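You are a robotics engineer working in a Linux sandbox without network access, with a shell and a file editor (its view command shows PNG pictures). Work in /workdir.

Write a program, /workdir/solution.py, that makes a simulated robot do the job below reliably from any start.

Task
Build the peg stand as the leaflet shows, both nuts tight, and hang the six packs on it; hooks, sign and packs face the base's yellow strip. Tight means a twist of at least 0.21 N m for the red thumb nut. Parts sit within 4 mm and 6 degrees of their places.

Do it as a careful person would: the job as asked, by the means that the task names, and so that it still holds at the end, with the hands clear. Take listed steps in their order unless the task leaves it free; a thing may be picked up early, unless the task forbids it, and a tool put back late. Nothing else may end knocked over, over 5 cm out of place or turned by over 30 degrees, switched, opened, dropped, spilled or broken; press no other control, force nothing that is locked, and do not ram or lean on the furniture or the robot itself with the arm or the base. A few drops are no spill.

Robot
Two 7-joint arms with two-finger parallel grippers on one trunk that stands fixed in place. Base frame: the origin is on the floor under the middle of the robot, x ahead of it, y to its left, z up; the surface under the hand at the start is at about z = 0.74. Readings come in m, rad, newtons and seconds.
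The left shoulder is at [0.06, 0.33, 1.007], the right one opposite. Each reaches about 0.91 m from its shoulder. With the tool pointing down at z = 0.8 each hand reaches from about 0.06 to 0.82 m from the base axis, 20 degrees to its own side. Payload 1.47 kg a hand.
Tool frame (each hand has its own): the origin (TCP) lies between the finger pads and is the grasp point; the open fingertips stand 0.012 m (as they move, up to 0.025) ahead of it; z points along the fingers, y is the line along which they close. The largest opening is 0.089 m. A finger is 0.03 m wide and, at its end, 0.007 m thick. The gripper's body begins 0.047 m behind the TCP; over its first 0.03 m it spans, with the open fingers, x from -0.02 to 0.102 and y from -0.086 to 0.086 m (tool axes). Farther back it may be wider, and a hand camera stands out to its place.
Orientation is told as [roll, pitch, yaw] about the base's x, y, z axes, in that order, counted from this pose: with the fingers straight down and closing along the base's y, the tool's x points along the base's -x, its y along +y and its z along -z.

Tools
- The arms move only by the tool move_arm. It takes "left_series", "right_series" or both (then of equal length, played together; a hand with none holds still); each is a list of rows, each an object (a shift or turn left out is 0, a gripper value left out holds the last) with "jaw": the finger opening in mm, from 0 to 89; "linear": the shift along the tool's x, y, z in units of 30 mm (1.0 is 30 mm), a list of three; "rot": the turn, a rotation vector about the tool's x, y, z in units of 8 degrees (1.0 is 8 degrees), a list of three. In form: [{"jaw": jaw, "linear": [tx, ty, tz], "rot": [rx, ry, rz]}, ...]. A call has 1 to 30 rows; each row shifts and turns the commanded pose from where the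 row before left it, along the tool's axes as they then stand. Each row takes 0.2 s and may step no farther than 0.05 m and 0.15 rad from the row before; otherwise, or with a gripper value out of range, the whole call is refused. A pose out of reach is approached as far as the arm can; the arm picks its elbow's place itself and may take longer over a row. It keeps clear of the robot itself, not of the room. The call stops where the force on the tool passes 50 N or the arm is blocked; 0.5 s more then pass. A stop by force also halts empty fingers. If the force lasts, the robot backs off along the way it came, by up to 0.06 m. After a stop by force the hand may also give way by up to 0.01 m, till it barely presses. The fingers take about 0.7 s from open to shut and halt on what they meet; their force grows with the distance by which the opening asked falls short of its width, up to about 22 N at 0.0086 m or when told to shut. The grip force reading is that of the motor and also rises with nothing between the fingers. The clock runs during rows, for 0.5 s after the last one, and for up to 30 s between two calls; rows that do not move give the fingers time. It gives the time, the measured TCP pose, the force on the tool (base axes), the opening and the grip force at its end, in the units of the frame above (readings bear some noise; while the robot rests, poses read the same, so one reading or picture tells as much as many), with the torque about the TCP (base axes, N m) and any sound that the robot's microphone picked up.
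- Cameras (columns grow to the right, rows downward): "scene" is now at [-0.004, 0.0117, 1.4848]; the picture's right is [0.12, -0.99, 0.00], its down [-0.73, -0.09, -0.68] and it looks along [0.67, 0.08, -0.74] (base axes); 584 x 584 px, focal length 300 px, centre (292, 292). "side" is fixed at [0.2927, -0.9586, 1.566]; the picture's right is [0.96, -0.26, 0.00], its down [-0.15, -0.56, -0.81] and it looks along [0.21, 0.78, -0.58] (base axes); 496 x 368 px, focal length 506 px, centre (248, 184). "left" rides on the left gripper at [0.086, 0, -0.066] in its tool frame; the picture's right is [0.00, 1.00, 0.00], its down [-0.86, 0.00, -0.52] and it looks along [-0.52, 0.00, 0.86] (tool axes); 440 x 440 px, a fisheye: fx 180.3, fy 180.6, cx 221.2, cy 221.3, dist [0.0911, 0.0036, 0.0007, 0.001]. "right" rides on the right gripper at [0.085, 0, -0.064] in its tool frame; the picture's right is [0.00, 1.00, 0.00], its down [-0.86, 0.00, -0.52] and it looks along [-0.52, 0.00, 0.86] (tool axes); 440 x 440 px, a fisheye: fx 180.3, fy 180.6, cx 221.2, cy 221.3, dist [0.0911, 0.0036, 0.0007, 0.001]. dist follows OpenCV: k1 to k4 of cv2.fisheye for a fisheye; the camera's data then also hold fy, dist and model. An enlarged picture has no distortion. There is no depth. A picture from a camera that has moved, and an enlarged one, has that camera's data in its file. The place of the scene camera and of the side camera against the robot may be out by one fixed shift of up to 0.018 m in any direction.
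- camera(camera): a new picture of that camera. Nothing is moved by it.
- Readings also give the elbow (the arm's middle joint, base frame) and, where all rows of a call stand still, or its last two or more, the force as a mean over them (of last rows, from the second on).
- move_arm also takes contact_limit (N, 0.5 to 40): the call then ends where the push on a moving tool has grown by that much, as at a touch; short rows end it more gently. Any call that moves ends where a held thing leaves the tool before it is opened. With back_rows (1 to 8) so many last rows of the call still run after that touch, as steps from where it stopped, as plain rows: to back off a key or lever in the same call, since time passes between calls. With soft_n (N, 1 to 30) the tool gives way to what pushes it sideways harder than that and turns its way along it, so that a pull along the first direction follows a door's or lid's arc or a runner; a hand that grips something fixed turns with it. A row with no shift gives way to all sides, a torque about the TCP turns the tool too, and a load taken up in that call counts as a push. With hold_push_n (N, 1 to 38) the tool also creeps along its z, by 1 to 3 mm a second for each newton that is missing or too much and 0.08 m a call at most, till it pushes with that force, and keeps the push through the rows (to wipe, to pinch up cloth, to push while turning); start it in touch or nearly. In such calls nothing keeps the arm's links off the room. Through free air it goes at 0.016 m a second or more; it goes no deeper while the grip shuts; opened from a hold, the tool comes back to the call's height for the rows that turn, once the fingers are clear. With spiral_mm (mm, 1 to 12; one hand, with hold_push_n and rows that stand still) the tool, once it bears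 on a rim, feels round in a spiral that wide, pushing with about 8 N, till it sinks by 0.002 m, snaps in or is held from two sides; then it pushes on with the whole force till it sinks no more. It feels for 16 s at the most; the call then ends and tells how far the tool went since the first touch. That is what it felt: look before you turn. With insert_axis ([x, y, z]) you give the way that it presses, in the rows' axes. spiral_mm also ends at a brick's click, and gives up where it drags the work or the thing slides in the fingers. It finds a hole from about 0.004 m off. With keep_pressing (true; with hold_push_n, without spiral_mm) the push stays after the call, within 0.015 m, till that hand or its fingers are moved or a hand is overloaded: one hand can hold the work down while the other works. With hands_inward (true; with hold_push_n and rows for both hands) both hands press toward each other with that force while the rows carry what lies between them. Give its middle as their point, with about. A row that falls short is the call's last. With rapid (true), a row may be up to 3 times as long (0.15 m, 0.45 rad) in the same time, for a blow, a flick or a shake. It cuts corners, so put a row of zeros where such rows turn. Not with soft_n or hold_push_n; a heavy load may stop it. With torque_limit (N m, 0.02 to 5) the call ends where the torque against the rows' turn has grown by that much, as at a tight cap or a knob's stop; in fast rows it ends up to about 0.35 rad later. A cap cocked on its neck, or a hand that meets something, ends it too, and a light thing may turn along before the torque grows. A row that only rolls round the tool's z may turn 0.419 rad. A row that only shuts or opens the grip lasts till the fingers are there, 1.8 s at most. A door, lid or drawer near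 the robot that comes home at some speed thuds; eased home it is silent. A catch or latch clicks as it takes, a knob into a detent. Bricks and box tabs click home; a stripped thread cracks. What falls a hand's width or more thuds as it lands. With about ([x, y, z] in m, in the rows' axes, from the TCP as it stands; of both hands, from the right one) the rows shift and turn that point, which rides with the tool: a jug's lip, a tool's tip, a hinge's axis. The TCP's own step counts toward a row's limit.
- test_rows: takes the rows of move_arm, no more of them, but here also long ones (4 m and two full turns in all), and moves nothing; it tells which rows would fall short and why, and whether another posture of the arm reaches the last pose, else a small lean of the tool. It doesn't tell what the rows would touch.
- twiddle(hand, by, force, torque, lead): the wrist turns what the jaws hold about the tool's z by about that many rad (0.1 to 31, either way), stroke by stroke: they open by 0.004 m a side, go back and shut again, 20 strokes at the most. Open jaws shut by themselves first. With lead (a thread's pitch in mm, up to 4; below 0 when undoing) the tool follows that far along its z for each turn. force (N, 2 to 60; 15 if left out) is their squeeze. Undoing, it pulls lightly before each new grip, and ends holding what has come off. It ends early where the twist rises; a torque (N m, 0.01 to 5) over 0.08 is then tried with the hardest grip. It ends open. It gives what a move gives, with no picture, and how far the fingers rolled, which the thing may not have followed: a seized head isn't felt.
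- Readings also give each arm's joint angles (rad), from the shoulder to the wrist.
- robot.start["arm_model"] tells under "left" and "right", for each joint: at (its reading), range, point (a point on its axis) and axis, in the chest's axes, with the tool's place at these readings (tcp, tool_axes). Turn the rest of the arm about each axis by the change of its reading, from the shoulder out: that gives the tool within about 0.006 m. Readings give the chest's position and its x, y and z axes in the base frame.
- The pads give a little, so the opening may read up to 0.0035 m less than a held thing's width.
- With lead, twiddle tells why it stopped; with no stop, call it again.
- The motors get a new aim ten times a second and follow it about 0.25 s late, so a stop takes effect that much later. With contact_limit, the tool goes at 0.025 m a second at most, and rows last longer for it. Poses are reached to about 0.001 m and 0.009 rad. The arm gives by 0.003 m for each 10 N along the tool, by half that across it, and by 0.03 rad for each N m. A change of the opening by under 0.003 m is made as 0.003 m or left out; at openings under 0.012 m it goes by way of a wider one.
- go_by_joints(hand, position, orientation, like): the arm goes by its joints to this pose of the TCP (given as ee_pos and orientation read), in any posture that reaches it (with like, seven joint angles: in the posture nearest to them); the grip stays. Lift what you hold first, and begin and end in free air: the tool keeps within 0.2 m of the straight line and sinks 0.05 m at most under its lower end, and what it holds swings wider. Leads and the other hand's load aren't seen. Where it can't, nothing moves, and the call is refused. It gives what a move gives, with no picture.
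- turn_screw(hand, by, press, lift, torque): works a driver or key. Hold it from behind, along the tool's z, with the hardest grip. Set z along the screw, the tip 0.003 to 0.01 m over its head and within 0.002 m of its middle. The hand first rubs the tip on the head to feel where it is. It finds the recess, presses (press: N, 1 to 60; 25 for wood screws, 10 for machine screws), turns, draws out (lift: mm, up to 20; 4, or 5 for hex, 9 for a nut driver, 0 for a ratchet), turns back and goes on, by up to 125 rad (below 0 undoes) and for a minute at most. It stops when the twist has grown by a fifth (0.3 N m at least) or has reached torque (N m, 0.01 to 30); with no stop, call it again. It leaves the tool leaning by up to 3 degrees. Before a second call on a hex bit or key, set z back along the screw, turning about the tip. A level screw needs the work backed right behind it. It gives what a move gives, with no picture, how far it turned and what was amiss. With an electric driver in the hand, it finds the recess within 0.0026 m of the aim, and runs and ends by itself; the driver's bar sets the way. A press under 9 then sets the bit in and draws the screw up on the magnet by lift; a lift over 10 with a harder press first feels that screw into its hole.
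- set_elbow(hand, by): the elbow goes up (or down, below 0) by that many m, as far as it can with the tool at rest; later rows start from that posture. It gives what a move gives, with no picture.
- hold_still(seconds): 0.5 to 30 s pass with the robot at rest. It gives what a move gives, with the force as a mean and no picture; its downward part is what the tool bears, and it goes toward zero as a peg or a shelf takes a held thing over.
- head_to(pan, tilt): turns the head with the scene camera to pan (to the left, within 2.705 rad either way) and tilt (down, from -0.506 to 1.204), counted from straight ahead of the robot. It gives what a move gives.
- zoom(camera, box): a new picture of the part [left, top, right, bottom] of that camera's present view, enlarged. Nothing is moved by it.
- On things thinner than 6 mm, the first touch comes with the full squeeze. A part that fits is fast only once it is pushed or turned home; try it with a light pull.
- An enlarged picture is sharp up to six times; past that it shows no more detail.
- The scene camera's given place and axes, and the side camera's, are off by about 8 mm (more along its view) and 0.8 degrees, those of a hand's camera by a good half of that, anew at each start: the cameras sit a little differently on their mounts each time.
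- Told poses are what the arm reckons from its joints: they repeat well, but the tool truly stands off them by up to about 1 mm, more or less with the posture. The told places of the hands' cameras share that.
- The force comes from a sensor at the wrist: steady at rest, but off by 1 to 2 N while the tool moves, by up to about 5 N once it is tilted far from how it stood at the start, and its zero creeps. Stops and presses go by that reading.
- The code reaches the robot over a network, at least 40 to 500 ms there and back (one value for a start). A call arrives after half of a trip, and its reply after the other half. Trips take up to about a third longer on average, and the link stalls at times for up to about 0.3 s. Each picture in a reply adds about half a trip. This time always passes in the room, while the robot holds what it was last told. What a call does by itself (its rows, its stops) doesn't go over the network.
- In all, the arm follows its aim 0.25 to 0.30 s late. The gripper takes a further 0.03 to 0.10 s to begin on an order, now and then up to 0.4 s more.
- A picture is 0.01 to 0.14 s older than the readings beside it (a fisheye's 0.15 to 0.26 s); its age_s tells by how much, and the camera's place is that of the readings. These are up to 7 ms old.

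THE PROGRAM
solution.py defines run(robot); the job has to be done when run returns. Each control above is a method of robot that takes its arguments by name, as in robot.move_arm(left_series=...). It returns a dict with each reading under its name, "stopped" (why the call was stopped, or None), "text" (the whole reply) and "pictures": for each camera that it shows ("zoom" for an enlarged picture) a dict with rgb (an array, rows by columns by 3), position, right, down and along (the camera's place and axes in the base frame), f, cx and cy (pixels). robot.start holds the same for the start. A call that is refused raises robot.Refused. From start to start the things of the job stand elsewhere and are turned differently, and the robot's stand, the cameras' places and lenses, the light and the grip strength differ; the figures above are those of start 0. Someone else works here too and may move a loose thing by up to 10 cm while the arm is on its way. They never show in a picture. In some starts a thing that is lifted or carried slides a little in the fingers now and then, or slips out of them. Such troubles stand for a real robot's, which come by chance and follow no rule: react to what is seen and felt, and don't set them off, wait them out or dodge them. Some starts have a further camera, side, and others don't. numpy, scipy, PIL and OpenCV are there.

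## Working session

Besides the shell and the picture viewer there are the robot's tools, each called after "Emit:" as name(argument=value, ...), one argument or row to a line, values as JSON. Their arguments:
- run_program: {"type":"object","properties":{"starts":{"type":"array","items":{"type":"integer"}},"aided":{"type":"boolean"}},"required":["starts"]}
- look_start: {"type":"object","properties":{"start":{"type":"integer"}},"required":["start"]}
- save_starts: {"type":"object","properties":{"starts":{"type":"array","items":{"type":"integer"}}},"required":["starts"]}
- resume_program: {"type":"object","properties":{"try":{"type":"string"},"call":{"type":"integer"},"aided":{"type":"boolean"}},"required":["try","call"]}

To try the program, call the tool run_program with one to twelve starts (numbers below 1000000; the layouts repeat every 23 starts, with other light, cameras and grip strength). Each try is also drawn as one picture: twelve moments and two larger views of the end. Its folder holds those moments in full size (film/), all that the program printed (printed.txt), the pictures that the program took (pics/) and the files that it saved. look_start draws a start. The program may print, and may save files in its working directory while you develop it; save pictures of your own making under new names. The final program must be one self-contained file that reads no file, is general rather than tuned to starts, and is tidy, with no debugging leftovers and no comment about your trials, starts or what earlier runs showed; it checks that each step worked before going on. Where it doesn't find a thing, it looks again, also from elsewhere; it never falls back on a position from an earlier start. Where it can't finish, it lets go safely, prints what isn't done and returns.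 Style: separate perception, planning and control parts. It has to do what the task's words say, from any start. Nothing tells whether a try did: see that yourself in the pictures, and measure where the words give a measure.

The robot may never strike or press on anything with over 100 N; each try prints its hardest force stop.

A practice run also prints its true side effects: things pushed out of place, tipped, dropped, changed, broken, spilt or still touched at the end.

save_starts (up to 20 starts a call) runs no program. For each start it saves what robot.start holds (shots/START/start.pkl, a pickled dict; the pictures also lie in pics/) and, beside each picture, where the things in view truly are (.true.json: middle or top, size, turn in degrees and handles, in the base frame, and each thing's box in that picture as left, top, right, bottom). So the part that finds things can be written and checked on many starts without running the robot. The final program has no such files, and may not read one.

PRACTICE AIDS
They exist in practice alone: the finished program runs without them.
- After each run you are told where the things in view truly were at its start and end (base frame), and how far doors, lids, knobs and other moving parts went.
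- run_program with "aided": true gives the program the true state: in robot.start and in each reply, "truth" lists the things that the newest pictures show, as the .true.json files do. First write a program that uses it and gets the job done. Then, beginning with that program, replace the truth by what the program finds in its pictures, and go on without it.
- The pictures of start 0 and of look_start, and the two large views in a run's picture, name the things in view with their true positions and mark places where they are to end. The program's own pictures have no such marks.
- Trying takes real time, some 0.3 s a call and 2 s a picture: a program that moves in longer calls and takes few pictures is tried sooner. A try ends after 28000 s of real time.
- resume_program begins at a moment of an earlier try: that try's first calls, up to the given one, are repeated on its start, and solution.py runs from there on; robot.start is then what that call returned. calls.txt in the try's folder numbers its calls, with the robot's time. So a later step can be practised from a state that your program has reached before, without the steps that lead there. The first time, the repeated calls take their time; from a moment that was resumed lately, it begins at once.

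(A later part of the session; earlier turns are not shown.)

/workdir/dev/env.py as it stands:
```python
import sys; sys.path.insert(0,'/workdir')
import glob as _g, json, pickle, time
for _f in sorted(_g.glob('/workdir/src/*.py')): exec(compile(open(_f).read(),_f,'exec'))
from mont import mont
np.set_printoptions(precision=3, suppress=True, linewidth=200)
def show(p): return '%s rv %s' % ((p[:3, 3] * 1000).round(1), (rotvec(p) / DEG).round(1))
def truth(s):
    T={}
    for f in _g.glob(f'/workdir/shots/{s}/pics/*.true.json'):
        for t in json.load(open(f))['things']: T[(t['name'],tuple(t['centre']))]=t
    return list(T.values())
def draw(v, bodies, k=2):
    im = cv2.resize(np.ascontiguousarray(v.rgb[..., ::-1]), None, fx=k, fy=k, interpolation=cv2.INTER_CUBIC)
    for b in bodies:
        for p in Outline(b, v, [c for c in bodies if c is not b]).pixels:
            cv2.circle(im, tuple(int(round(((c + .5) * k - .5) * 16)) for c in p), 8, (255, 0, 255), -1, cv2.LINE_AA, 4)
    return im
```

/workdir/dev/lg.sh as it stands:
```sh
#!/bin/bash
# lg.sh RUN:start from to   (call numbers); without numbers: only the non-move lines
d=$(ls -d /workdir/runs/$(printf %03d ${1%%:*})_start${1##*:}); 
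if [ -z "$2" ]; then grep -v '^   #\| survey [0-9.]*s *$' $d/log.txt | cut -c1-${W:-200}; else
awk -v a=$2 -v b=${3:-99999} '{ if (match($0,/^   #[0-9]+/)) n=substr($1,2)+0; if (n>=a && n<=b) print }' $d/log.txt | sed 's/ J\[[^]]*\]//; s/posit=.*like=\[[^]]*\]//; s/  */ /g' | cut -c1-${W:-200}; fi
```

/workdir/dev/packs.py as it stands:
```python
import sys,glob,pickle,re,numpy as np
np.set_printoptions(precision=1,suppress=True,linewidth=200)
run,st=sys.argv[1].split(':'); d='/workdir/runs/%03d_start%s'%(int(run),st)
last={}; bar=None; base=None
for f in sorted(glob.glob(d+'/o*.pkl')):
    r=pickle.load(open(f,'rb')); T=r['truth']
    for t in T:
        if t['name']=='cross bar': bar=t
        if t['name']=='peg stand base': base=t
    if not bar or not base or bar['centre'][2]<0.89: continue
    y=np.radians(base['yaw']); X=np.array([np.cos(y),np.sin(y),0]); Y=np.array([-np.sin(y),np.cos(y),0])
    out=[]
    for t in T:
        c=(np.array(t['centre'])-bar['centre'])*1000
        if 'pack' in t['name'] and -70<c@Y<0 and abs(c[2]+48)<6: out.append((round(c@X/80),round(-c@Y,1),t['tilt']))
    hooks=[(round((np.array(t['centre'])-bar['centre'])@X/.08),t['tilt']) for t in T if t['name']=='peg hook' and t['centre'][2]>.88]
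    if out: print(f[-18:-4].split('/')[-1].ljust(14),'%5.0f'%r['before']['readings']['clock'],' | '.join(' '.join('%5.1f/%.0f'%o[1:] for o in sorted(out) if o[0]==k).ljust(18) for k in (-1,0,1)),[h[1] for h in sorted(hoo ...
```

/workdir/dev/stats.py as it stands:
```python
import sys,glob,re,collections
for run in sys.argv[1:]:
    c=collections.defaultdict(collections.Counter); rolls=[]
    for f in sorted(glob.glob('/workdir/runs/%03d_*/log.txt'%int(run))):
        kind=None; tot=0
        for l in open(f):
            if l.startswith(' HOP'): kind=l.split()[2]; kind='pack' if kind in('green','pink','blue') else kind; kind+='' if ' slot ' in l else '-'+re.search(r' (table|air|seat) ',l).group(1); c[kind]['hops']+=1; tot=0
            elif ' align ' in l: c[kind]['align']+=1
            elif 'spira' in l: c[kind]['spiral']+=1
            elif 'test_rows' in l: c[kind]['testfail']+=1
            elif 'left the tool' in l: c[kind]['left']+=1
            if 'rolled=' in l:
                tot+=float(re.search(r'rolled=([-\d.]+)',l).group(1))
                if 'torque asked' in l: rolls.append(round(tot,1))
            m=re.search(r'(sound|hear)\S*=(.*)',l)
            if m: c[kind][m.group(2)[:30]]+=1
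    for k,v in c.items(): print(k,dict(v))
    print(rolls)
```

```bash
cd /workdir && grep -E "MISHAP|BUG|NUDGE|DRAG|OFF|little off|Not done|built|left the" runs/028_start*/log.txt | cut -c1-220; python3 dev/stats.py 28; for s in 414 416 422 424 425; do python3 dev/packs.py 28:$s; done
```

```text
runs/028_start414/log.txt: DRAG [657.3  66.1 740. ] y-90 l0 -> [612.3  66.1 740. ] y-90 l0
runs/028_start414/log.txt: o0304 inspect 0.1s MISHAP  nut e[47.8 21.8  0.7] a-2 t0/0
runs/028_start414/log.txt: MISHAP #305 Mishap('the nut is not where it was')
runs/028_start414/log.txt: o0637 seen_in 0.1s rear pink  m0.79 off[-0.8  3.   1.9]/0 OFF  pink e[ 1.7 -0.1  1.4] a-1 t0/2
runs/028_start414/log.txt:The peg stand is built and stocked.
runs/028_start416/log.txt: DRAG [610.9  36.2 740. ] y-3 l0 -> [550.9  66.2 740. ] y-3 l0
runs/028_start416/log.txt:   #146 294s L 4  [651.7 253.1 928.6] y-87 t10 F[-0.1  0.2 -0.2] w5.6 J[ 0.1  0.5  0.1  1.5 -0.2  1.2  1.9] row 4: the held thing left the tool 
runs/028_start416/log.txt: MISHAP #146 Mishap('the post slipped')
runs/028_start416/log.txt: MISHAP #394 Mishap('the fingers did not close on the nut as they should')
runs/028_start416/log.txt: o0487 inspect 0.1s MISHAP  nut e[35.  72.   0.1] a10 t0/0
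runs/028_start416/log.txt: MISHAP #488 Mishap('the nut is not where it was')
runs/028_start416/log.txt:The peg stand is built and stocked.
runs/028_start417/log.txt: DRAG [651.    1.4 740. ] y-101 l0 -> [606.   31.4 740. ] y-86 l0
runs/028_start417/log.txt:   #244 385s L 24  [587.1 337.1 990.6] y-95 t21 F[ 0.5  0.2 -0.4] w0.0 J[-0.2  0.2  0.1  1.7  0.4  1.3  1.2] row 8: the held thing left the tool heard=thud
runs/028_start417/log.txt: MISHAP #244 Mishap('the hook slipped')
runs/028_start417/log.txt: NUDGE left hook [625.8 346.6 754.1] y-143 l171 [647.8 317.7 799.9] y45 t0 [ 21.7 -12.5   0. ]
runs/028_start417/log.txt: NUDGE left hook [635.7 341.8 754.8] y-144 l172 [656.8 311.9 800.1] y45 t0 [ 21.7 -12.5   0. ]
runs/028_start417/log.txt: MISHAP #366 Mishap('no part for the hook for the blue packs is found within reach')
runs/028_start417/log.txt: MISHAP #383 Mishap('no part for the hook for the blue packs is found within reach')
runs/028_start417/log.txt: MISHAP #400 Mishap('no part for the hook for the blue packs is found within reach')
runs/028_start417/log.txt: MISHAP #417 Mishap('no part for the hook for the blue packs is found within reach')
runs/028_start417/log.txt: NUDGE left hook [651.4 329.5 753.2] y-141 l168 [666.5 313.  800.8] y135 t22 [80.  0.  0.]
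runs/028_start417/log.txt: MISHAP #541 Mishap('no part for the hook for the blue packs is found within reach')
runs/028_start417/log.txt: MISHAP #640 Mishap('no part for the hook for the blue packs is found within reach')
runs/028_start417/log.txt: MISHAP #739 Mishap('no part for the hook for the blue packs is found within reach')
runs/028_start417/log.txt: MISHAP #838 Mishap('no part for the hook for the blue packs is found within reach')
runs/028_start417/log.txt: MISHAP #937 Mishap('no part for the hook for the blue packs is found within reach')
runs/028_start417/log.txt: MISHAP #1036 Mishap('no part for the hook for the blue packs is found within reach')
runs/028_start417/log.txt: MISHAP #1038 Mishap('the hook for the blue packs could not be fitted')
runs/028_start417/log.txt:Not done: hook for the blue packs, sign, left nut, right nut, rear green pack, rear pink pack, rear blue pack, front green pack, front pink pack, front blue pack
runs/028_start422/log.txt: DRAG [709.6 -31.8 740. ] y-88 l0 -> [589.6 -31.8 740. ] y-88 l0
runs/028_start422/log.txt: o0600 seen_in 0.1s rear green m0.76 off[ 1.2 -4.5  0.7]/1 OFF  green e[-2.6 -1.4  0.2] a0 t0/1
runs/028_start422/log.txt: o0616 seen_in 0.1s rear blue  m0.79 off[ 0.7 -3.3  2.2]/0 OFF  blue e[-2.7 -1.   1.2] a1 t0/1
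runs/028_start422/log.txt:The peg stand is built and stocked.
runs/028_start424/log.txt: DRAG [694.7  53.  740. ] y-81 l0 -> [619.7  83.  740. ] y-96 l0
runs/028_start424/log.txt: o0661 seen_in 0.1s rear blue  m0.81 off[-1.5 -4.2  0.7]/1 OFF  blue e[-3.5  1.3  0.1] a1 t0/2
runs/028_start424/log.txt:The peg stand is built and stocked.
runs/028_start425/log.txt: DRAG [700.9  35.3 740. ] y-100 l0 -> [580.9  65.3 740. ] y-100 l0
runs/028_start425/log.txt:The peg stand is built and stocked.
post {'hops': 13, 'align': 12, 'left': 1}
bar {'hops': 6, 'align': 6}
hook {'hops': 18, 'align': 18, 'spiral': 2, 'left': 1, 'thud': 1}
sign {'hops': 5, 'align': 5, 'spiral': 1}
nut {'hops': 13, 'align': 10, 'spiral': 1}
nut-table {'hops': 8}
pack {'hops': 30, 'align': 30}
bar-table {'hops': 1}
sign-table {'hops': 2}
[38.0, 37.7, 38.1, 37.9, 37.8, 37.9, 37.9, 37.7, 38.0, 37.5]
o0455_seen_in    977  28.0/1            |                    |                    [2, 2, 2] 0
o0460_survey     984  28.0/1            |                    |                    [2, 2, 2] 0
o0466_inspect    993  28.0/1            |                    |                    [2, 2, 2] 0
o0476_align     1013  28.0/1            |                    |                    [2, 2, 2] 0
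o0484_seen_in   1024  28.0/1            |  25.0/1            |                    [2, 2, 2] 0
o0489_survey    1031  28.0/1            |  25.0/1            |                    [2, 2, 2] 0
o0495_inspect   1040  28.0/1            |  25.0/1            |                    [2, 2, 2] 0
o0507_align     1062  28.0/1            |  25.0/1            |                    [2, 2, 2] 0
o0519_seen_in   1077  28.0/1            |  25.0/1            |  30.0/1            [2, 2, 2] 0
o0523_survey    1081  28.0/1            |  25.0/1            |  30.0/1            [2, 2, 2] 0
o0529_inspect   1090  28.0/1            |  25.0/1            |  30.0/1            [2, 2, 2] 0
o0542_align     1116  28.0/1            |  25.0/1            |  30.0/1            [2, 2, 2] 0
o0555_seen_in   1130  27.0/1  51.0/2    |  25.0/1            |  30.0/1            [2, 2, 2] 0
o0559_survey    1134  27.0/1  51.0/2    |  25.0/1            |  30.0/1            [2, 2, 2] 0
o0564_inspect   1140  27.0/1  51.0/2    |  25.0/1            |  30.0/1            [2, 2, 2] 0
o0575_align     1153  27.0/1  51.0/2    |  25.0/1            |  30.0/1            [2, 2, 2] 0
o0590_seen_in   1168  28.0/1  51.0/2    |  25.0/2  53.0/1    |  30.0/1            [2, 2, 2] 0
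o0594_survey    1173  28.0/1  51.0/2    |  25.0/2  53.0/1    |  30.0/1            [2, 2, 2] 0
o0599_inspect   1180  28.0/1  51.0/2    |  25.0/2  53.0/1    |  30.0/1            [2, 2, 2] 0
o0607_align     1191  28.0/1  51.0/2    |  25.0/2  53.0/1    |  30.0/1            [2, 2, 2] 0
o0619_seen_in   1204  28.0/1  51.0/1    |  25.0/2  53.0/1    |  29.0/1  52.0/1    [2, 2, 2] 0
o0624_survey    1210  28.0/1  51.0/1    |  25.0/2  53.0/1    |  29.0/1  52.0/1    [2, 2, 2] 0
o0629_seen_in   1220  28.0/1  51.0/1    |  25.0/2  53.0/1    |  29.0/1  52.0/1    [2, 2, 2] 0
o0633_seen_in   1222  28.0/1  51.0/1    |  25.0/2  53.0/1    |  29.0/1  52.0/1    [2, 2, 2] 0
o0637_seen_in   1224  28.0/1  51.0/1    |  25.0/2  53.0/1    |  29.0/1  52.0/1    [2, 2, 2] 0
o0641_seen_in   1225  28.0/1  51.0/1    |  25.0/2  53.0/1    |  29.0/1  52.0/1    [2, 2, 2] 0
o0647_seen_in   1234  28.0/1  51.0/1    |  25.0/2  53.0/1    |  29.0/1  52.0/1    [2, 2, 2] 0
o0651_seen_in   1236  28.0/1  51.0/1    |  25.0/2  53.0/1    |  29.0/1  52.0/1    [2, 2, 2] 0
o0578_seen_in   1347  27.8/0            |                    |                    [2, 1, 1] 0
o0582_survey    1352  27.8/0            |                    |                    [2, 1, 1] 0
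o0588_inspect   1364  27.8/0            |                    |                    [2, 1, 1] 0
o0597_align     1380  27.8/0            |                    |                    [2, 1, 1] 0
o0610_seen_in   1396  27.8/0            |  27.0/0            |                    [2, 2, 1] 0
o0615_survey    1404  27.8/0            |  27.0/0            |                    [2, 2, 1] 0
o0621_inspect   1414  27.8/0            |  27.0/0            |                    [2, 2, 1] 0
o0633_align     1434  27.8/0            |  27.0/0            |                    [2, 2, 1] 0
o0646_seen_in   1450  27.8/0            |  27.0/0            |  27.2/2            [2, 2, 2] 0
o0651_survey    1458  27.8/0            |  27.0/0            |  27.2/2            [2, 2, 2] 0
o0657_inspect   1468  27.8/0            |  27.0/0            |  27.2/2            [2, 2, 2] 0
o0668_align     1495  27.8/0            |  27.0/0            |  27.2/2            [2, 2, 2] 0
o0680_seen_in   1509  27.8/1  51.8/1    |  27.0/0            |  27.2/2            [2, 2, 2] 0
o0684_survey    1514  27.8/1  51.8/1    |  27.0/0            |  27.2/2            [2, 2, 2] 0
o0690_inspect   1525  27.8/1  51.8/1    |  27.0/0            |  27.2/2            [2, 2, 2] 0
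o0699_align     1541  27.8/1  51.8/1    |  27.0/0            |  27.2/2            [2, 2, 2] 0
o0710_seen_in   1555  26.8/1  51.8/1    |  25.0/2  51.0/1    |  26.2/2            [2, 2, 2] 0
o0715_survey    1562  26.8/1  51.8/1    |  25.0/2  51.0/1    |  26.2/2            [2, 2, 2] 0
o0721_inspect   1573  26.8/1  51.8/1    |  25.0/2  51.0/1    |  26.2/2            [2, 2, 2] 0
o0733_align     1592  26.8/1  51.8/1    |  25.0/2  51.0/1    |  26.2/2            [2, 2, 2] 0
o0744_seen_in   1606  26.8/1  51.8/1    |  25.0/2  51.0/1    |  26.2/2  49.2/0    [2, 2, 2] 0
o0749_survey    1613  26.8/1  51.8/1    |  25.0/2  51.0/1    |  26.2/2  49.2/0    [2, 2, 2] 0
o0753_seen_in   1619  26.8/1  51.8/1    |  25.0/2  51.0/1    |  26.2/2  49.2/0    [2, 2, 2] 0
o0755_seen_in   1619  26.8/1  51.8/1    |  25.0/2  51.0/1    |  26.2/2  49.2/0    [2, 2, 2] 0
o0759_seen_in   1622  26.8/1  51.8/1    |  25.0/2  51.0/1    |  26.2/2  49.2/0    [2, 2, 2] 0
o0761_seen_in   1622  26.8/1  51.8/1    |  25.0/2  51.0/1    |  26.2/2  49.2/0    [2, 2, 2] 0
o0765_seen_in   1624  26.8/1  51.8/1    |  25.0/2  51.0/1    |  26.2/2  49.2/0    [2, 2, 2] 0
o0767_seen_in   1624  26.8/1  51.8/1    |  25.0/2  51.0/1    |  26.2/2  49.2/0    [2, 2, 2] 0
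o0440_seen_in   1080  30.2/0            |                    |                    [2, 1, 0] 0
o0444_survey    1086  30.2/0            |                    |                    [2, 1, 0] 0
o0449_inspect   1092  30.2/0            |                    |                    [2, 1, 0] 0
o0457_align     1107  30.2/0            |                    |                    [2, 1, 0] 0
o0470_seen_in   1126  31.2/0            |  29.0/0            |                    [2, 2, 0] 0
o0474_survey    1132  31.2/0            |  29.0/0            |                    [2, 2, 0] 0
o0479_inspect   1137  31.2/0            |  29.0/0            |                    [2, 2, 0] 0
o0487_align     1152  31.2/0            |  29.0/0            |                    [2, 2, 0] 0
o0500_seen_in   1171  31.2/0            |  29.0/0            |  27.8/0            [2, 2, 2] 0
o0504_survey    1176  31.2/0            |  29.0/0            |  27.8/0            [2, 2, 2] 0
o0509_inspect   1182  31.2/0            |  29.0/0            |  27.8/0            [2, 2, 2] 0
o0517_align     1199  31.2/0            |  29.0/0            |  27.8/0            [2, 2, 2] 0
o0528_seen_in   1215  30.2/1  53.2/0    |  29.0/0            |  27.8/0            [2, 2, 2] 0
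o0532_survey    1221  30.2/1  53.2/0    |  29.0/0            |  27.8/0            [2, 2, 2] 0
o0537_inspect   1227  30.2/1  53.2/0    |  29.0/0            |  27.8/0            [2, 2, 2] 0
o0545_align     1240  30.2/1  53.2/0    |  29.0/0            |  27.8/0            [2, 2, 2] 0
o0559_seen_in   1260  30.2/1  53.2/0    |  28.0/2  54.0/1    |  27.8/0            [2, 2, 2] 0
o0563_survey    1265  30.2/1  53.2/0    |  28.0/2  54.0/1    |  27.8/0            [2, 2, 2] 0
o0568_inspect   1272  30.2/1  53.2/0    |  28.0/2  54.0/1    |  27.8/0            [2, 2, 2] 0
o0579_align     1290  30.2/1  53.2/0    |  28.0/2  54.0/1    |  27.8/0            [2, 2, 2] 0
o0591_seen_in   1307  30.2/1  53.2/0    |  28.0/1  54.0/1    |  26.8/1  51.8/0    [2, 2, 2] 0
o0595_survey    1312  30.2/1  53.2/0    |  28.0/1  54.0/1    |  26.8/1  51.8/0    [2, 2, 2] 0
o0600_seen_in   1322  30.2/1  53.2/0    |  28.0/1  54.0/1    |  26.8/1  51.8/0    [2, 2, 2] 0
o0602_seen_in   1322  30.2/1  53.2/0    |  28.0/1  54.0/1    |  26.8/1  51.8/0    [2, 2, 2] 0
o0608_seen_in   1333  30.2/1  53.2/0    |  28.0/1  54.0/1    |  26.8/1  51.8/0    [2, 2, 2] 0
o0612_seen_in   1335  30.2/1  53.2/0    |  28.0/1  54.0/1    |  26.8/1  51.8/0    [2, 2, 2] 0
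o0616_seen_in   1338  30.2/1  53.2/0    |  28.0/1  54.0/1    |  26.8/1  51.8/0    [2, 2, 2] 0
o0620_seen_in   1341  30.2/1  53.2/0    |  28.0/1  54.0/1    |  26.8/1  51.8/0    [2, 2, 2] 0
o0483_seen_in   1143  27.2/0            |                    |                    [2, 1, 1] 0
o0487_survey    1148  27.2/0            |                    |                    [2, 1, 1] 0
o0493_inspect   1160  27.2/0            |                    |                    [2, 1, 1] 0
o0501_align     1172  27.2/0            |                    |                    [2, 1, 1] 0
o0514_seen_in   1190  25.2/1            |  26.0/0            |                    [2, 2, 1] 0
o0518_survey    1195  25.2/1            |  26.0/0            |                    [2, 2, 1] 0
o0523_inspect   1200  25.2/1            |  26.0/0            |                    [2, 2, 1] 0
o0534_align     1215  25.2/1            |  26.0/0            |                    [2, 2, 1] 0
o0546_seen_in   1232  26.2/1            |  26.0/1            |  27.9/1            [2, 2, 2] 0
o0550_survey    1237  26.2/1            |  26.0/1            |  27.9/1            [2, 2, 2] 0
o0555_inspect   1242  26.2/1            |  26.0/1            |  27.9/1            [2, 2, 2] 0
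o0564_align     1261  26.2/1            |  26.0/1            |  27.9/1            [2, 2, 2] 0
o0576_seen_in   1276  25.2/1  50.2/2    |  26.0/1            |  27.9/1            [2, 2, 2] 0
o0580_survey    1282  25.2/1  50.2/2    |  26.0/1            |  27.9/1            [2, 2, 2] 0
o0585_inspect   1287  25.2/1  50.2/2    |  26.0/1            |  27.9/1            [2, 2, 2] 0
o0596_align     1303  25.2/1  50.2/2    |  26.0/1            |  27.9/1            [2, 2, 2] 0
o0605_seen_in   1315  25.2/1  50.2/2    |  26.0/2  51.1/1    |  27.9/1            [2, 2, 2] 0
o0609_survey    1321  25.2/1  50.2/2    |  26.0/2  51.1/1    |  27.9/1            [2, 2, 2] 0
o0614_inspect   1327  25.2/1  50.2/2    |  26.0/2  51.1/1    |  27.9/1            [2, 2, 2] 0
o0624_align     1341  25.2/1  50.2/2    |  26.0/2  51.1/1    |  27.9/1            [2, 2, 2] 0
o0639_seen_in   1359  25.2/1  50.2/2    |  26.0/2  51.1/1    |  26.9/2  50.9/1    [2, 2, 2] 0
o0643_survey    1364  25.2/1  50.2/2    |  26.0/2  51.1/1    |  26.9/2  50.9/1    [2, 2, 2] 0
o0647_seen_in   1370  25.2/1  50.2/2    |  26.0/2  51.1/1    |  26.9/2  50.9/1    [2, 2, 2] 0
o0649_seen_in   1370  25.2/1  50.2/2    |  26.0/2  51.1/1    |  26.9/2  50.9/1    [2, 2, 2] 0
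o0653_seen_in   1373  25.2/1  50.2/2    |  26.0/2  51.1/1    |  26.9/2  50.9/1    [2, 2, 2] 0
o0655_seen_in   1373  25.2/1  50.2/2    |  26.0/2  51.1/1    |  26.9/2  50.9/1    [2, 2, 2] 0
o0661_seen_in   1382  25.2/1  50.2/2    |  26.0/2  51.1/1    |  26.9/2  50.9/1    [2, 2, 2] 0
o0665_seen_in   1384  25.2/1  50.2/2    |  26.0/2  51.1/1    |  26.9/2  50.9/1    [2, 2, 2] 0
o0427_seen_in   1049  28.2/0            |                    |                    [2, 1, 1] 0
o0431_survey    1056  28.2/0            |                    |                    [2, 1, 1] 0
o0436_inspect   1062  28.2/0            |                    |                    [2, 1, 1] 0
o0447_align     1080  28.2/0            |                    |                    [2, 1, 1] 0
o0459_seen_in   1098  28.2/0            |  28.3/1            |                    [2, 2, 1] 0
o0463_survey    1104  28.2/0            |  28.3/1            |                    [2, 2, 1] 0
o0468_inspect   1110  28.2/0            |  28.3/1            |                    [2, 2, 1] 0
o0479_align     1128  28.2/0            |  28.3/1            |                    [2, 2, 1] 0
o0492_seen_in   1146  28.2/0            |  28.3/1            |  27.5/0            [2, 2, 2] 0
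o0496_survey    1152  28.2/0            |  28.3/1            |  27.5/0            [2, 2, 2] 0
o0501_inspect   1158  28.2/0            |  28.3/1            |  27.5/0            [2, 2, 2] 0
o0510_align     1177  28.2/0            |  28.3/1            |  27.5/0            [2, 2, 2] 0
o0522_seen_in   1193  27.2/2  52.5/0    |  28.3/1            |  27.5/0            [2, 2, 2] 0
o0526_survey    1199  27.2/2  52.5/0    |  28.3/1            |  27.5/0            [2, 2, 2] 0
o0531_inspect   1205  27.2/2  52.5/0    |  28.3/1            |  27.5/0            [2, 2, 2] 0
o0542_align     1223  27.2/2  52.5/0    |  28.3/1            |  27.5/0            [2, 2, 2] 0
o0553_seen_in   1238  27.2/2  52.5/0    |  26.5/2  51.6/1    |  27.5/0            [2, 2, 2] 0
o0557_survey    1244  27.2/2  52.5/0    |  26.5/2  51.6/1    |  27.5/0            [2, 2, 2] 0
o0562_inspect   1250  27.2/2  52.5/0    |  26.5/2  51.6/1    |  27.5/0            [2, 2, 2] 0
o0572_align     1266  27.2/2  52.5/0    |  26.5/2  51.6/1    |  27.5/0            [2, 2, 2] 0
o0584_seen_in   1282  27.2/2  52.5/0    |  26.5/2  51.6/1    |  26.5/2  50.9/2    [2, 2, 2] 0
o0588_survey    1288  27.2/2  52.5/0    |  26.5/2  51.6/1    |  26.5/2  50.9/2    [2, 2, 2] 0
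o0592_seen_in   1294  27.2/2  52.5/0    |  26.5/2  51.6/1    |  26.5/2  50.9/2    [2, 2, 2] 0
o0596_seen_in   1297  27.2/2  52.5/0    |  26.5/2  51.6/1    |  26.5/2  50.9/2    [2, 2, 2] 0
o0602_seen_in   1318  27.2/2  52.5/0    |  26.5/2  51.6/1    |  26.5/2  50.9/2    [2, 2, 2] 0
o0604_seen_in   1318  27.2/2  52.5/0    |  26.5/2  51.6/1    |  26.5/2  50.9/2    [2, 2, 2] 0
o0611_seen_in   1330  27.2/2  52.5/0    |  26.5/2  51.6/1    |  26.5/2  50.9/2    [2, 2, 2] 0
o0615_seen_in   1333  27.2/2  52.5/0    |  26.5/2  51.6/1    |  26.5/2  50.9/2    [2, 2, 2] 0
```

View /workdir/runs/028_start417/film.png

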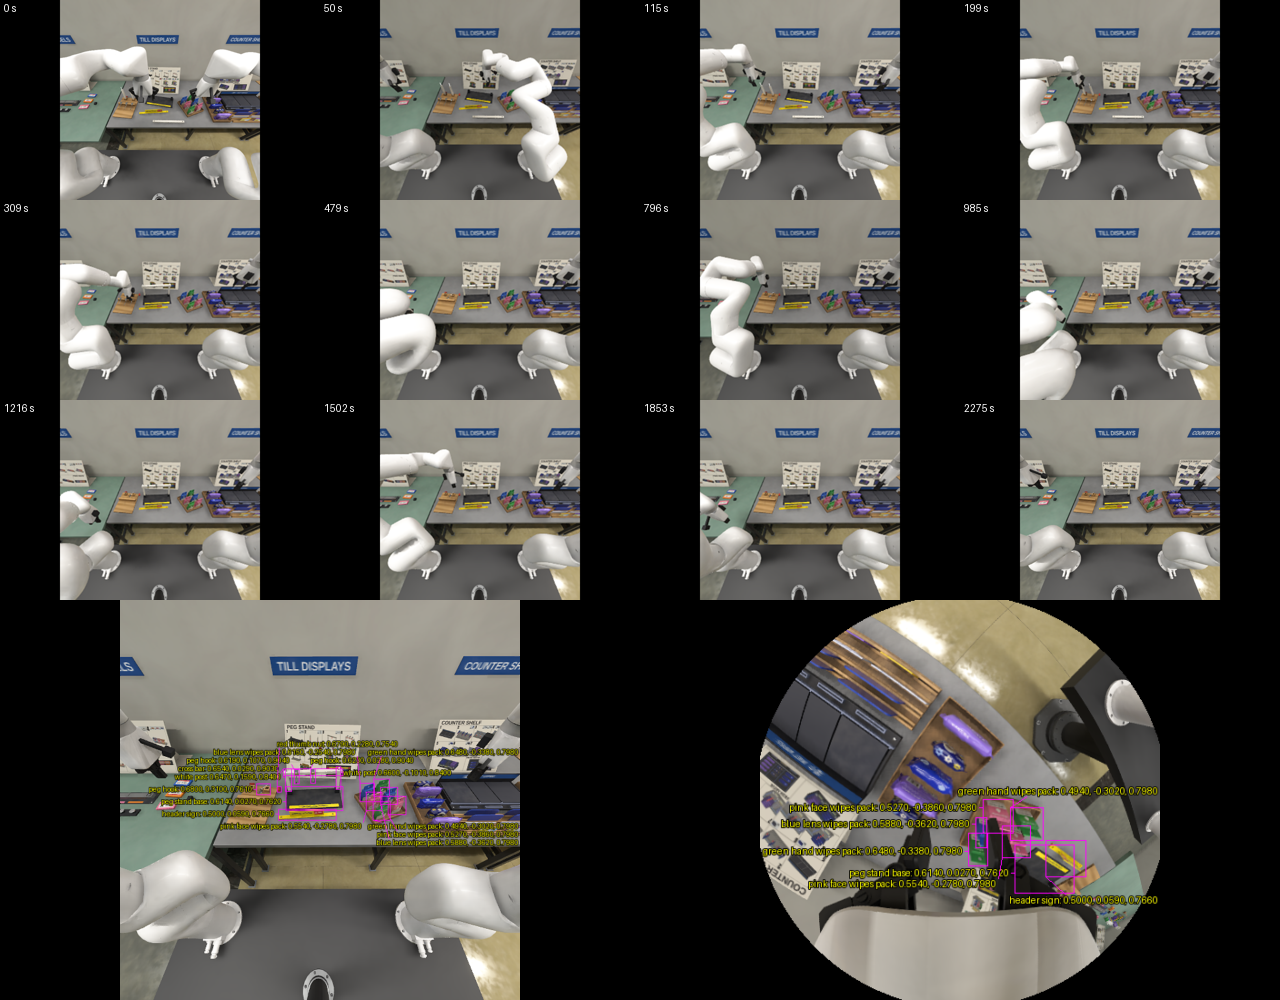

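```bash
cd /workdir && W=200 dev/lg.sh 28:417 236 560 | grep -v -E "^   #[0-9]+ [0-9]+s [LR] [0-9]+  " | cut -c1-210 | head -90
```

```text
 #236 376s L 8 [587.4 357. 826.3] y-98 t17 F[ 0.8 0.4 -0.7] w42.0 
 o0236 inspect 0.1s hook e[-0.6 1.4 0.6] a1 t2/1
 #239 378s L 1 [584.9 361.2 824.8] y-95 t22 F[0.7 0.2 0. ] w41.7 
 #240 380s L 6 conta=6 [585. 356. 799.8] y-95 t22 F[ 0.9 0.1 -0.7] w41.7 
 #241 381s L 1 jaw0 [585.1 356.1 800.3] y-95 t22 F[ 1.2 0.1 -0.2] w26.9 
 #242 382s L 4 [584.3 355.8 834.5] y-95 t22 F[ 0.6 0.2 -0.8] w26.9 
 #244 385s L 24 [587.1 337.1 990.6] y-95 t21 F[ 0.5 0.2 -0.4] w0.0 row 8: the held thing left the tool heard=thud
hook for the blue packs: the hook slipped
 MISHAP #244 Mishap('the hook slipped')
 #245 386s L 1 jaw42 [587.1 337. 990.5] y-95 t22 F[ 0.6 -0.2 -0.6] w42.3 
 #247 388s L 6 [ 466.3 564.9 1067.7] y-76 t0 F[ 0.7 0. -0.8] w42.3 
 o0247 survey 0.8s lack ['hook'] 
 o0249 head_clues 0.1s hook [[274, 536, 740], [568, 338, 956], [259, 480, 740], [232, 426, 740], [638, 345, 752]] lack ['hook'] 
 #252 396s L 26 [299.2 510.4 874.6] y90 t0 F[ 0.7 -0.3 -0.6] w42.3 
 #255 403s L 30 [299.9 522.6 874.9] y-141 t0 F[ 0.1 -0.1 -0.1] w42.3 
 #256 410s L 30 [300.1 535.3 874.8] y-12 t0 F[ 0.2 0. -0.6] w42.3 
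 #257 411s L 3 [300. 535.9 874.7] y0 t0 F[ 0.7 0.2 -0.6] w42.3 
 #260 414s L 11 [300.5 562.2 874.9] y-90 t1 F[ 0. -0.3 -0.6] w42.3 
 o0261 study 5.4s hook at [274.7 536. 740. ]: False lack ['hook'] 
 #264 427s L 30 [ 547.9 331.7 1092.2] y104 t0 F[ 0.6 0. -0.4] w42.3 
 #265 428s L 2 [ 568.8 312.8 1092.2] y90 t0 F[ 0.2 -0.2 -0.5] w42.3 
 #268 433s L 11 [ 542.3 338.5 1090.6] y-0 t0 F[-0.1 -0.3 -0.7] w42.3 
 #271 440s L 30 [ 555.5 351.9 1090.4] y129 t0 F[ 0.4 -0.1 -0.5] w42.3 
 #272 447s L 30 [ 567.6 364.1 1090.6] y-103 t0 F[ 0.8 0.2 -0.4] w42.3 
 #273 448s L 3 [ 568.7 365.1 1090.2] y-89 t0 F[ 0.4 0.1 -0.5] w42.3 
 o0274 study 5.6s hook at [568.7 338.8 956.4]: False lack ['hook'] 
 #277 460s L 26 [301. 455.7 875.2] y90 t0 F[ 0.6 0.6 -0.3] w42.3 
 #280 467s L 30 [300. 467.8 875.4] y-141 t0 F[ 0.3 -0.2 -0.4] w42.3 
 #281 474s L 30 [300.1 479.6 875. ] y-12 t0 F[ 0.4 -0.7 -0.3] w42.3 
 #282 475s L 3 [299.6 480.4 875. ] y0 t0 F[ 0.1 -0.3 -0.6] w42.3 
 #285 479s L 11 [300.1 506.6 875.6] y-90 t0 F[ 0.2 -0.1 -0.5] w42.3 
 o0286 study 5.8s hook at [259.5 480.4 740. ]: False lack ['hook'] 
 #288 492s L 30 [300.6 432.3 875.5] y144 t0 F[ 0.7 0.7 -0.4] w42.3 
 #289 495s L 13 [300.4 400.8 875.1] y90 t0 F[ 0.4 0.4 -0.5] w42.3 
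 #292 502s L 30 [300. 413. 875.] y-141 t0 F[ 0.8 0. -0.4] w42.3 
 #293 509s L 30 [299.8 425.1 874.8] y-13 t0 F[ 0.7 -0.1 -0.5] w42.3 
 #294 510s L 3 [299.9 426.2 874.9] y-0 t0 F[ 0.7 0.3 -0.5] w42.3 
 #297 513s L 11 [300. 452. 875.] y-90 t0 F[ 0.3 0.1 -0.4] w42.3 
 o0298 study 4.0s hook at [232.4 426.4 740. ]: False lack ['hook'] 
 #301 524s L 26 [628.7 319.8 899.7] y90 t0 F[ 0.6 0.7 -0.2] w42.3 
 #304 527s L 11 [612.3 345. 886.4] y-0 t0 F[ 0.2 -0.3 -0.2] w42.3 
 #307 534s L 30 [625.3 358.2 886.5] y129 t0 F[ 0.5 0.3 -0.3] w42.3 
 #308 541s L 30 [637.5 371.2 886.2] y-103 t0 F[ 0.2 0.2 -0.7] w42.3 
 #309 542s L 3 [639. 372.2 886.7] y-90 t1 F[ 0.4 -0.1 -0.8] w42.3 
 o0310 study 5.2s hook at [638.7 345.7 752. ]: True hook e[-0.2 1.2 -1.9] a0 t171/171
 #312 550s L 9 [ 466.1 565.1 1065.9] y-64 t0 F[ 0.5 0.2 -0.5] w42.3 
== hook for the blue packs #312 550s cpu 90s
 NUDGE left hook [625.8 346.6 754.1] y-143 l171 [647.8 317.7 799.9] y45 t0 [ 21.7 -12.5 0. ]
 #313 561s L 1 jaw0 [ 466.4 565. 1065.6] y-63 t0 F[ 0.7 0.4 -0.8] w0.0 
 #315 568s L 30 [627.6 343.2 862.3] y71 t0 F[ 0.6 0.3 -0.2] w0.0 
 #316 569s L 4 [646.4 317.2 839.5] y45 t0 F[ 0.7 0.1 -0.5] w0.0 
 #317 572s L 8 conta=4 [647.9 318.1 802.7] y45 t0 F[ 0.3 0. -0.5] w0.0 
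 #318 573s L 5 conta=4 [648. 318.3 801.6] y45 t0 F[ 0.6 0. -0.4] w0.0 row 4: TOUCH 
 #319 575s L 6 conta=15 [669.3 305.3 803.6] y45 t0 F[-2.5 1.2 3.8] w0.0 
 #320 577s L 5 [669.1 305.7 841.8] y45 t0 F[ 0.2 0.2 -0.7] w0.0 
 #322 580s L 12 [ 468.1 566.6 1065.6] y90 t0 F[ 0.8 0.6 -0.5] w0.0 
 #323 582s L go_by_joints [ 467.1 564.7 1067.2] y90 t0 F[ 0.4 0.3 -0.5] w0.0 
 o0323 survey 0.7s lack ['hook'] nut e[-6. 3.1 -0.5] a11 t34/38
 o0325 head_clues 0.1s hook [[678, 317, 753], [291, 548, 740], [272, 491, 740], [244, 437, 740], [217, 387, 740]] lack ['hook'] 
 #328 586s L 11 [658.8 291.4 911.9] y90 t0 F[ 0.5 0.3 -0.4] w0.0 
 #331 590s L 11 [652. 318.6 887.4] y-0 t0 F[ 0.4 0.4 -1.2] w0.0 
 #334 597s L 30 [664.5 330.6 887.9] y129 t0 F[ 0.3 -0.1 -0.6] w0.0 
 #335 604s L 30 [676.5 343. 888.3] y-103 t0 F[ 0.6 0.1 -0.5] w0.0 
 #336 605s L 3 [678.2 344.7 888. ] y-90 t0 F[ 0.6 0.1 -0.1] w0.0 
 o0337 study 5.4s hook at [678. 317.8 753.4]: True hook e[-0.9 1.8 -1.5] a-1 t172/171
 #339 614s L 11 [ 466.6 564.8 1068.3] y-61 t0 F[ 0.6 0.3 -0.5] w0.0 
 #340 615s L go_by_joints [ 466.9 564.4 1066.7] y-61 t0 F[ 0.7 0.5 -0.5] w0.0 
== hook for the blue packs #340 615s cpu 106s
 NUDGE left hook [635.7 341.8 754.8] y-144 l172 [656.8 311.9 800.1] y45 t0 [ 21.7 -12.5 0. ]
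 #341 624s L 1 jaw0 [ 466.9 564.4 1067. ] y-61 t0 F[ 0.5 0.6 -0.5] w0.0 
 #343 631s L 30 [636.6 341.8 868.1] y75 t0 F[ 0.3 0.2 -0.1] w0.0 
 #344 633s L 4 [658.5 312. 841.1] y45 t0 F[ 0.2 0.1 -0.4] w0.0 
 #345 635s L 8 conta=4 [657. 312.1 804.2] y45 t0 F[ 0.7 0.1 -0.3] w0.0 
 #346 636s L 6 conta=4 [657. 312.2 801.8] y45 t0 F[ 0.4 0.5 -0.5] w0.0 row 4: TOUCH 
 #347 638s L 6 conta=15 [678.7 299.8 802.9] y45 t0 F[-0.1 0.5 2.2] w0.0 
 #348 640s L 5 [678.4 299.3 841.9] y45 t0 F[ 0.5 0.2 -0.3] w0.0 
 #350 643s L 12 [ 466.4 563.8 1067.9] y90 t0 F[ 0.8 0.1 -0.4] w0.0 
 o0350 survey 0.7s lack ['hook'] nut e[-6. 3.1 -0.5] a11 t34/38
 o0352 head_clues 0.1s hook [[687, 312, 753], [296, 553, 740], [275, 496, 740], [248, 441, 740], [218, 391, 740]] lack ['hook'] 
 #355 648s L 11 [669. 289.3 909.2] y90 t1 F[ 0.7 0.2 -0.1] w0.0 
 #358 652s L 11 [661.3 312.3 888. ] y-0 t0 F[ 1.1 0.1 -0.4] w0.0 
 #361 659s L 30 [674. 324.7 888.1] y129 t0 F[ 0.7 0.2 -0.3] w0.0 
 #362 665s L 30 [687. 338. 888.1] y-103 t0 F[ 0.9 -0.3 -0.6] w0.0 
 #363 667s L 3 [688.1 339. 888.3] y-90 t0 F[ 0.8 0.5 -0.4] w0.0 
 o0364 study 5.8s hook at [687.6 312.7 753.1]: True hook e[-0.6 2.1 -1.3] a-0 t170/170
 #366 676s L 11 [ 467. 565.1 1067.1] y-61 t0 F[ 0.5 0.3 -0.7] w0.0 
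== hook for the blue packs #366 676s cpu 122s
hook for the blue packs: no part for the hook for the blue packs is found within reach
 MISHAP #366 Mishap('no part for the hook for the blue packs is found within reach')
 o0366 survey 0.8s lack ['hook'] nut e[-6. 3.1 -0.5] a11 t34/38
```

```bash
cd /workdir && cat dev/replay.py dev/mv.py; ls runs/028_start417/*study* | head -40
```

```text
exec(open('/workdir/dev/env.py').read())
exec(open('/workdir/dev/spy.py').read().split('_run, _Job')[0])
def _un(p): return {**p,'rgb':cv2.imdecode(p['rgb'],1)}
class Replay:
    def __init__(s,start,pics): s.start,s.pics=start,list(pics)
    def zoom(s,**k): return {'pictures':{'zoom':_un(s.pics.pop(0))}}
    def camera(s,camera): return {'pictures':{camera:_un(s.pics.pop(0))}}
def rundir(n):
    n=str(n).split(':'); return sorted(_g.glob('/workdir/runs/%03d_start%s'%(int(n[0]),n[1] if len(n)>1 else '*')))[0]
def load(run,n,state='before'):
    d=rundir(run); f=_g.glob(d+'/o%04d_*.pkl'%n)[0] if isinstance(n,int) else sorted(_g.glob(d+'/o*_%s.pkl'%n))[0]
    rec=pickle.load(open(f,'rb')); st=pickle.load(open(d+'/start.pkl','rb')); st['pictures']={k:_un(p) for k,p in st['pictures'].items()}
    job=Job(Replay(st,rec['pics'])); job.rig.readings.update(rec[state]['readings']); restore(job,rec[state])
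    if rec['overview']: job.observer.overview=View(job.observer.cameras['scene'],_un(rec['overview']))
    def un(a):
        if a[0]=='arm': return job.rig.arms[a[1]=='right']
        if a[0]=='slot': return STEPS[a[1]]
        if a[0]=='shape': return SHAPES.get(a[1]) or PACKS[a[1]]
        if a[0]=='body': return job.world.bodies[a[1]]
        if a[0]=='list': return [un(x) for x in a[1]]
        if a[0]=='view':
            sc=[]
            for so,p in a[3]: sh=Shape('limb'); sh.solids=so; sc.append(Body(sh,p))
            return View(job.observer.cameras[a[1]],_un(a[2]),sc)
        return a[1]
    job.views=[]
    if 'table' in rec: job.observer.table=un(rec['table'])
    if 'complete' in rec: job.observer.complete_in=dict.fromkeys(PARTS,un(rec['complete']))
    for m in ('hand_view','scene_view','table_view'):
        def w(*a,f=getattr(job.observer,m),**k):
            v=f(*a,**k); job.views+=[v] if v else []; return v
        setattr(job.observer,m,w)
    job.args=[un(a) for a in rec['args']] if state=='before' else []; job.rec=rec; job.spy=Spy.__new__(Spy); job.spy.truth=rec['truth']
    if rec['method']=='study' and state=='before': job.views=list(job.args[2])
    job.redo=lambda: getattr(job.observer,rec['method'])(*job.args)
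    return job
def state(run,n):
    d=rundir(run); s=pickle.load(open(d+'/s%04d.pkl'%n,'rb')); st=pickle.load(open(d+'/start.pkl','rb')); st['pictures']={k:_un(p) for k,p in st['pictures'].items()}
    job=Job(Replay(st,[])); job.rig.readings.update(s['readings']); restore(job,s); return job
if __name__=='__main__' and sys.argv[0].endswith('replay.py'):
    ims=[]
    for n in sys.argv[2:]:
        job=load(sys.argv[1],int(n))
        try: print(job.rec['method'], type(job.redo()))
        except Mishap as m: print('mishap',m)
        ims+=[draw(v,job.world.bodies,1.4 if v.size[0]<500 else 1.06) for v in job.views]
    mont('/tmp/a.png',ims,3 if ims[0].shape[1]<700 else 1)
# mv.py RUN:start/n ...  -> small montage of the views of these observer calls
exec(open('/workdir/dev/replay.py').read().replace("__name__=='__main__'","False"))
ims=[]
for a in sys.argv[1:]:
    run,n=a.split('/'); job=load(run,int(n))
    try: out=job.redo(); print(a,job.rec['method'],out if isinstance(out,(bool,np.bool_)) else '')
    except Mishap as m: print(a,'mishap',m)
    ims+=[draw(v,job.world.bodies,440/v.size[1]) for v in job.views]
mont('/tmp/a.png',ims,3 if ims[0].shape[1]<700 else 1)
runs/028_start417/o0047_study.pkl
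runs/028_start417/o0059_study.pkl
runs/028_start417/o0261_study.pkl
runs/028_start417/o0274_study.pkl
runs/028_start417/o0286_study.pkl
runs/028_start417/o0298_study.pkl
runs/028_start417/o0310_study.pkl
runs/028_start417/o0337_study.pkl
runs/028_start417/o0364_study.pkl
runs/028_start417/o0380_study.pkl
runs/028_start417/o0397_study.pkl
runs/028_start417/o0414_study.pkl
runs/028_start417/o0431_study.pkl
runs/028_start417/o0457_study.pkl
runs/028_start417/o0468_study.pkl
runs/028_start417/o0481_study.pkl
runs/028_start417/o0494_study.pkl
runs/028_start417/o0506_study.pkl
runs/028_start417/o0555_study.pkl
runs/028_start417/o0566_study.pkl
runs/028_start417/o0579_study.pkl
runs/028_start417/o0592_study.pkl
runs/028_start417/o0605_study.pkl
runs/028_start417/o0654_study.pkl
runs/028_start417/o0665_study.pkl
runs/028_start417/o0678_study.pkl
runs/028_start417/o0691_study.pkl
runs/028_start417/o0704_study.pkl
runs/028_start417/o0753_study.pkl
runs/028_start417/o0764_study.pkl
runs/028_start417/o0777_study.pkl
runs/028_start417/o0790_study.pkl
runs/028_start417/o0803_study.pkl
runs/028_start417/o0852_study.pkl
runs/028_start417/o0863_study.pkl
runs/028_start417/o0876_study.pkl
runs/028_start417/o0889_study.pkl
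runs/028_start417/o0902_study.pkl
runs/028_start417/o0951_study.pkl
runs/028_start417/o0962_study.pkl
```

```bash
cd /workdir && grep -E "study|NUDGE|head_clues|TOUCH" runs/028_start417/log.txt | sed -n 14,42p | cut -c1-170; python3 dev/mv.py 28:417/310 28:417/364 28:417/457
```

```text
 o0298 study 4.0s hook at [232.4 426.4 740. ]: False lack ['hook'] 
 o0310 study 5.2s hook at [638.7 345.7 752. ]: True  hook e[-0.2  1.2 -1.9] a0 t171/171
 NUDGE left hook [625.8 346.6 754.1] y-143 l171 [647.8 317.7 799.9] y45 t0 [ 21.7 -12.5   0. ]
   #318 573s L 5 conta=4 [648.  318.3 801.6] y45 t0 F[ 0.6  0.  -0.4] w0.0 J[-0.6  0.7  0.7  1.7 -0.6  0.9 -2. ] row 4: TOUCH 
 o0325 head_clues 0.1s hook [[678, 317, 753], [291, 548, 740], [272, 491, 740], [244, 437, 740], [217, 387, 740]] lack ['hook'] 
 o0337 study 5.4s hook at [678.  317.8 753.4]: True  hook e[-0.9  1.8 -1.5] a-1 t172/171
 NUDGE left hook [635.7 341.8 754.8] y-144 l172 [656.8 311.9 800.1] y45 t0 [ 21.7 -12.5   0. ]
   #346 636s L 6 conta=4 [657.  312.2 801.8] y45 t0 F[ 0.4  0.5 -0.5] w0.0 J[-0.3  0.7  0.5  1.7 -0.4  0.9 -2.1] row 4: TOUCH 
 o0352 head_clues 0.1s hook [[687, 312, 753], [296, 553, 740], [275, 496, 740], [248, 441, 740], [218, 391, 740]] lack ['hook'] 
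 o0364 study 5.8s hook at [687.6 312.7 753.1]: True  hook e[-0.6  2.1 -1.3] a-0 t170/170
 o0368 head_clues 0.1s hook [[683, 316, 751], [251, 507, 740], [434, 310, 740], [450, 431, 740], [213, 418, 740]] lack ['hook'] 
 o0380 study 5.1s hook at [683.5 316.1 751.8]: True  hook e[-0.2  1.3 -1.5] a1 t168/170
 o0385 head_clues 0.1s hook [[684, 315, 750], [253, 509, 740], [434, 310, 740], [450, 431, 740], [435, 369, 740]] lack ['hook'] 
 o0397 study 4.7s hook at [684.7 315.7 750.8]: True  hook e[-0.9  1.9 -1. ] a0 t170/170
 o0402 head_clues 0.1s hook [[682, 315, 752], [248, 503, 740], [213, 423, 740], [267, 559, 740], [434, 309, 740]] lack ['hook'] 
 o0414 study 4.8s hook at [682.7 315.8 752.6]: True  hook e[ 0.2  2.4 -1.8] a0 t170/170
 o0419 head_clues 0.1s hook [[684, 316, 751], [259, 517, 740], [434, 310, 740], [450, 431, 740], [435, 369, 740]] lack ['hook'] 
 o0431 study 4.7s hook at [684.1 316.4 751.5]: True  hook e[ 0.2  1.6 -2.5] a0 t168/170
 NUDGE left hook [651.4 329.5 753.2] y-141 l168 [666.5 313.  800.8] y135 t22 [80.  0.  0.]
   #439 860s L 5 conta=4 [667.4 313.5 803.3] y135 t22 F[0.7 1.  0. ] w0.0 J[-0.3  0.5  0.3  1.9  0.3  0.5 -1.1] row 4: TOUCH 
 o0445 head_clues 0.1s hook [[765, 315, 750], [279, 540, 740], [264, 484, 740], [237, 431, 740], [434, 310, 740]] lack ['hook'] 
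 o0457 study 4.4s hook at [766.  315.2 750.7]: False lack ['hook'] 
 o0468 study 3.9s hook at [279.9 540.4 740. ]: False lack ['hook'] 
 o0481 study 4.8s hook at [264.6 484.5 740. ]: False lack ['hook'] 
 o0494 study 4.8s hook at [237.2 431.1 740. ]: False lack ['hook'] 
 o0506 study 4.6s hook at [434.1 310.9 740. ]: False lack ['hook'] 
 o0543 head_clues 0.1s hook [[765, 315, 750], [293, 550, 740], [274, 493, 740], [246, 439, 740], [219, 388, 740]] lack ['hook'] 
 o0555 study 4.8s hook at [766.  315.2 750.7]: False lack ['hook'] 
 o0566 study 3.4s hook at [293.4 550.7 740. ]: False lack ['hook'] 
28:417/310 study True
28:417/364 study True
28:417/457 study False
```

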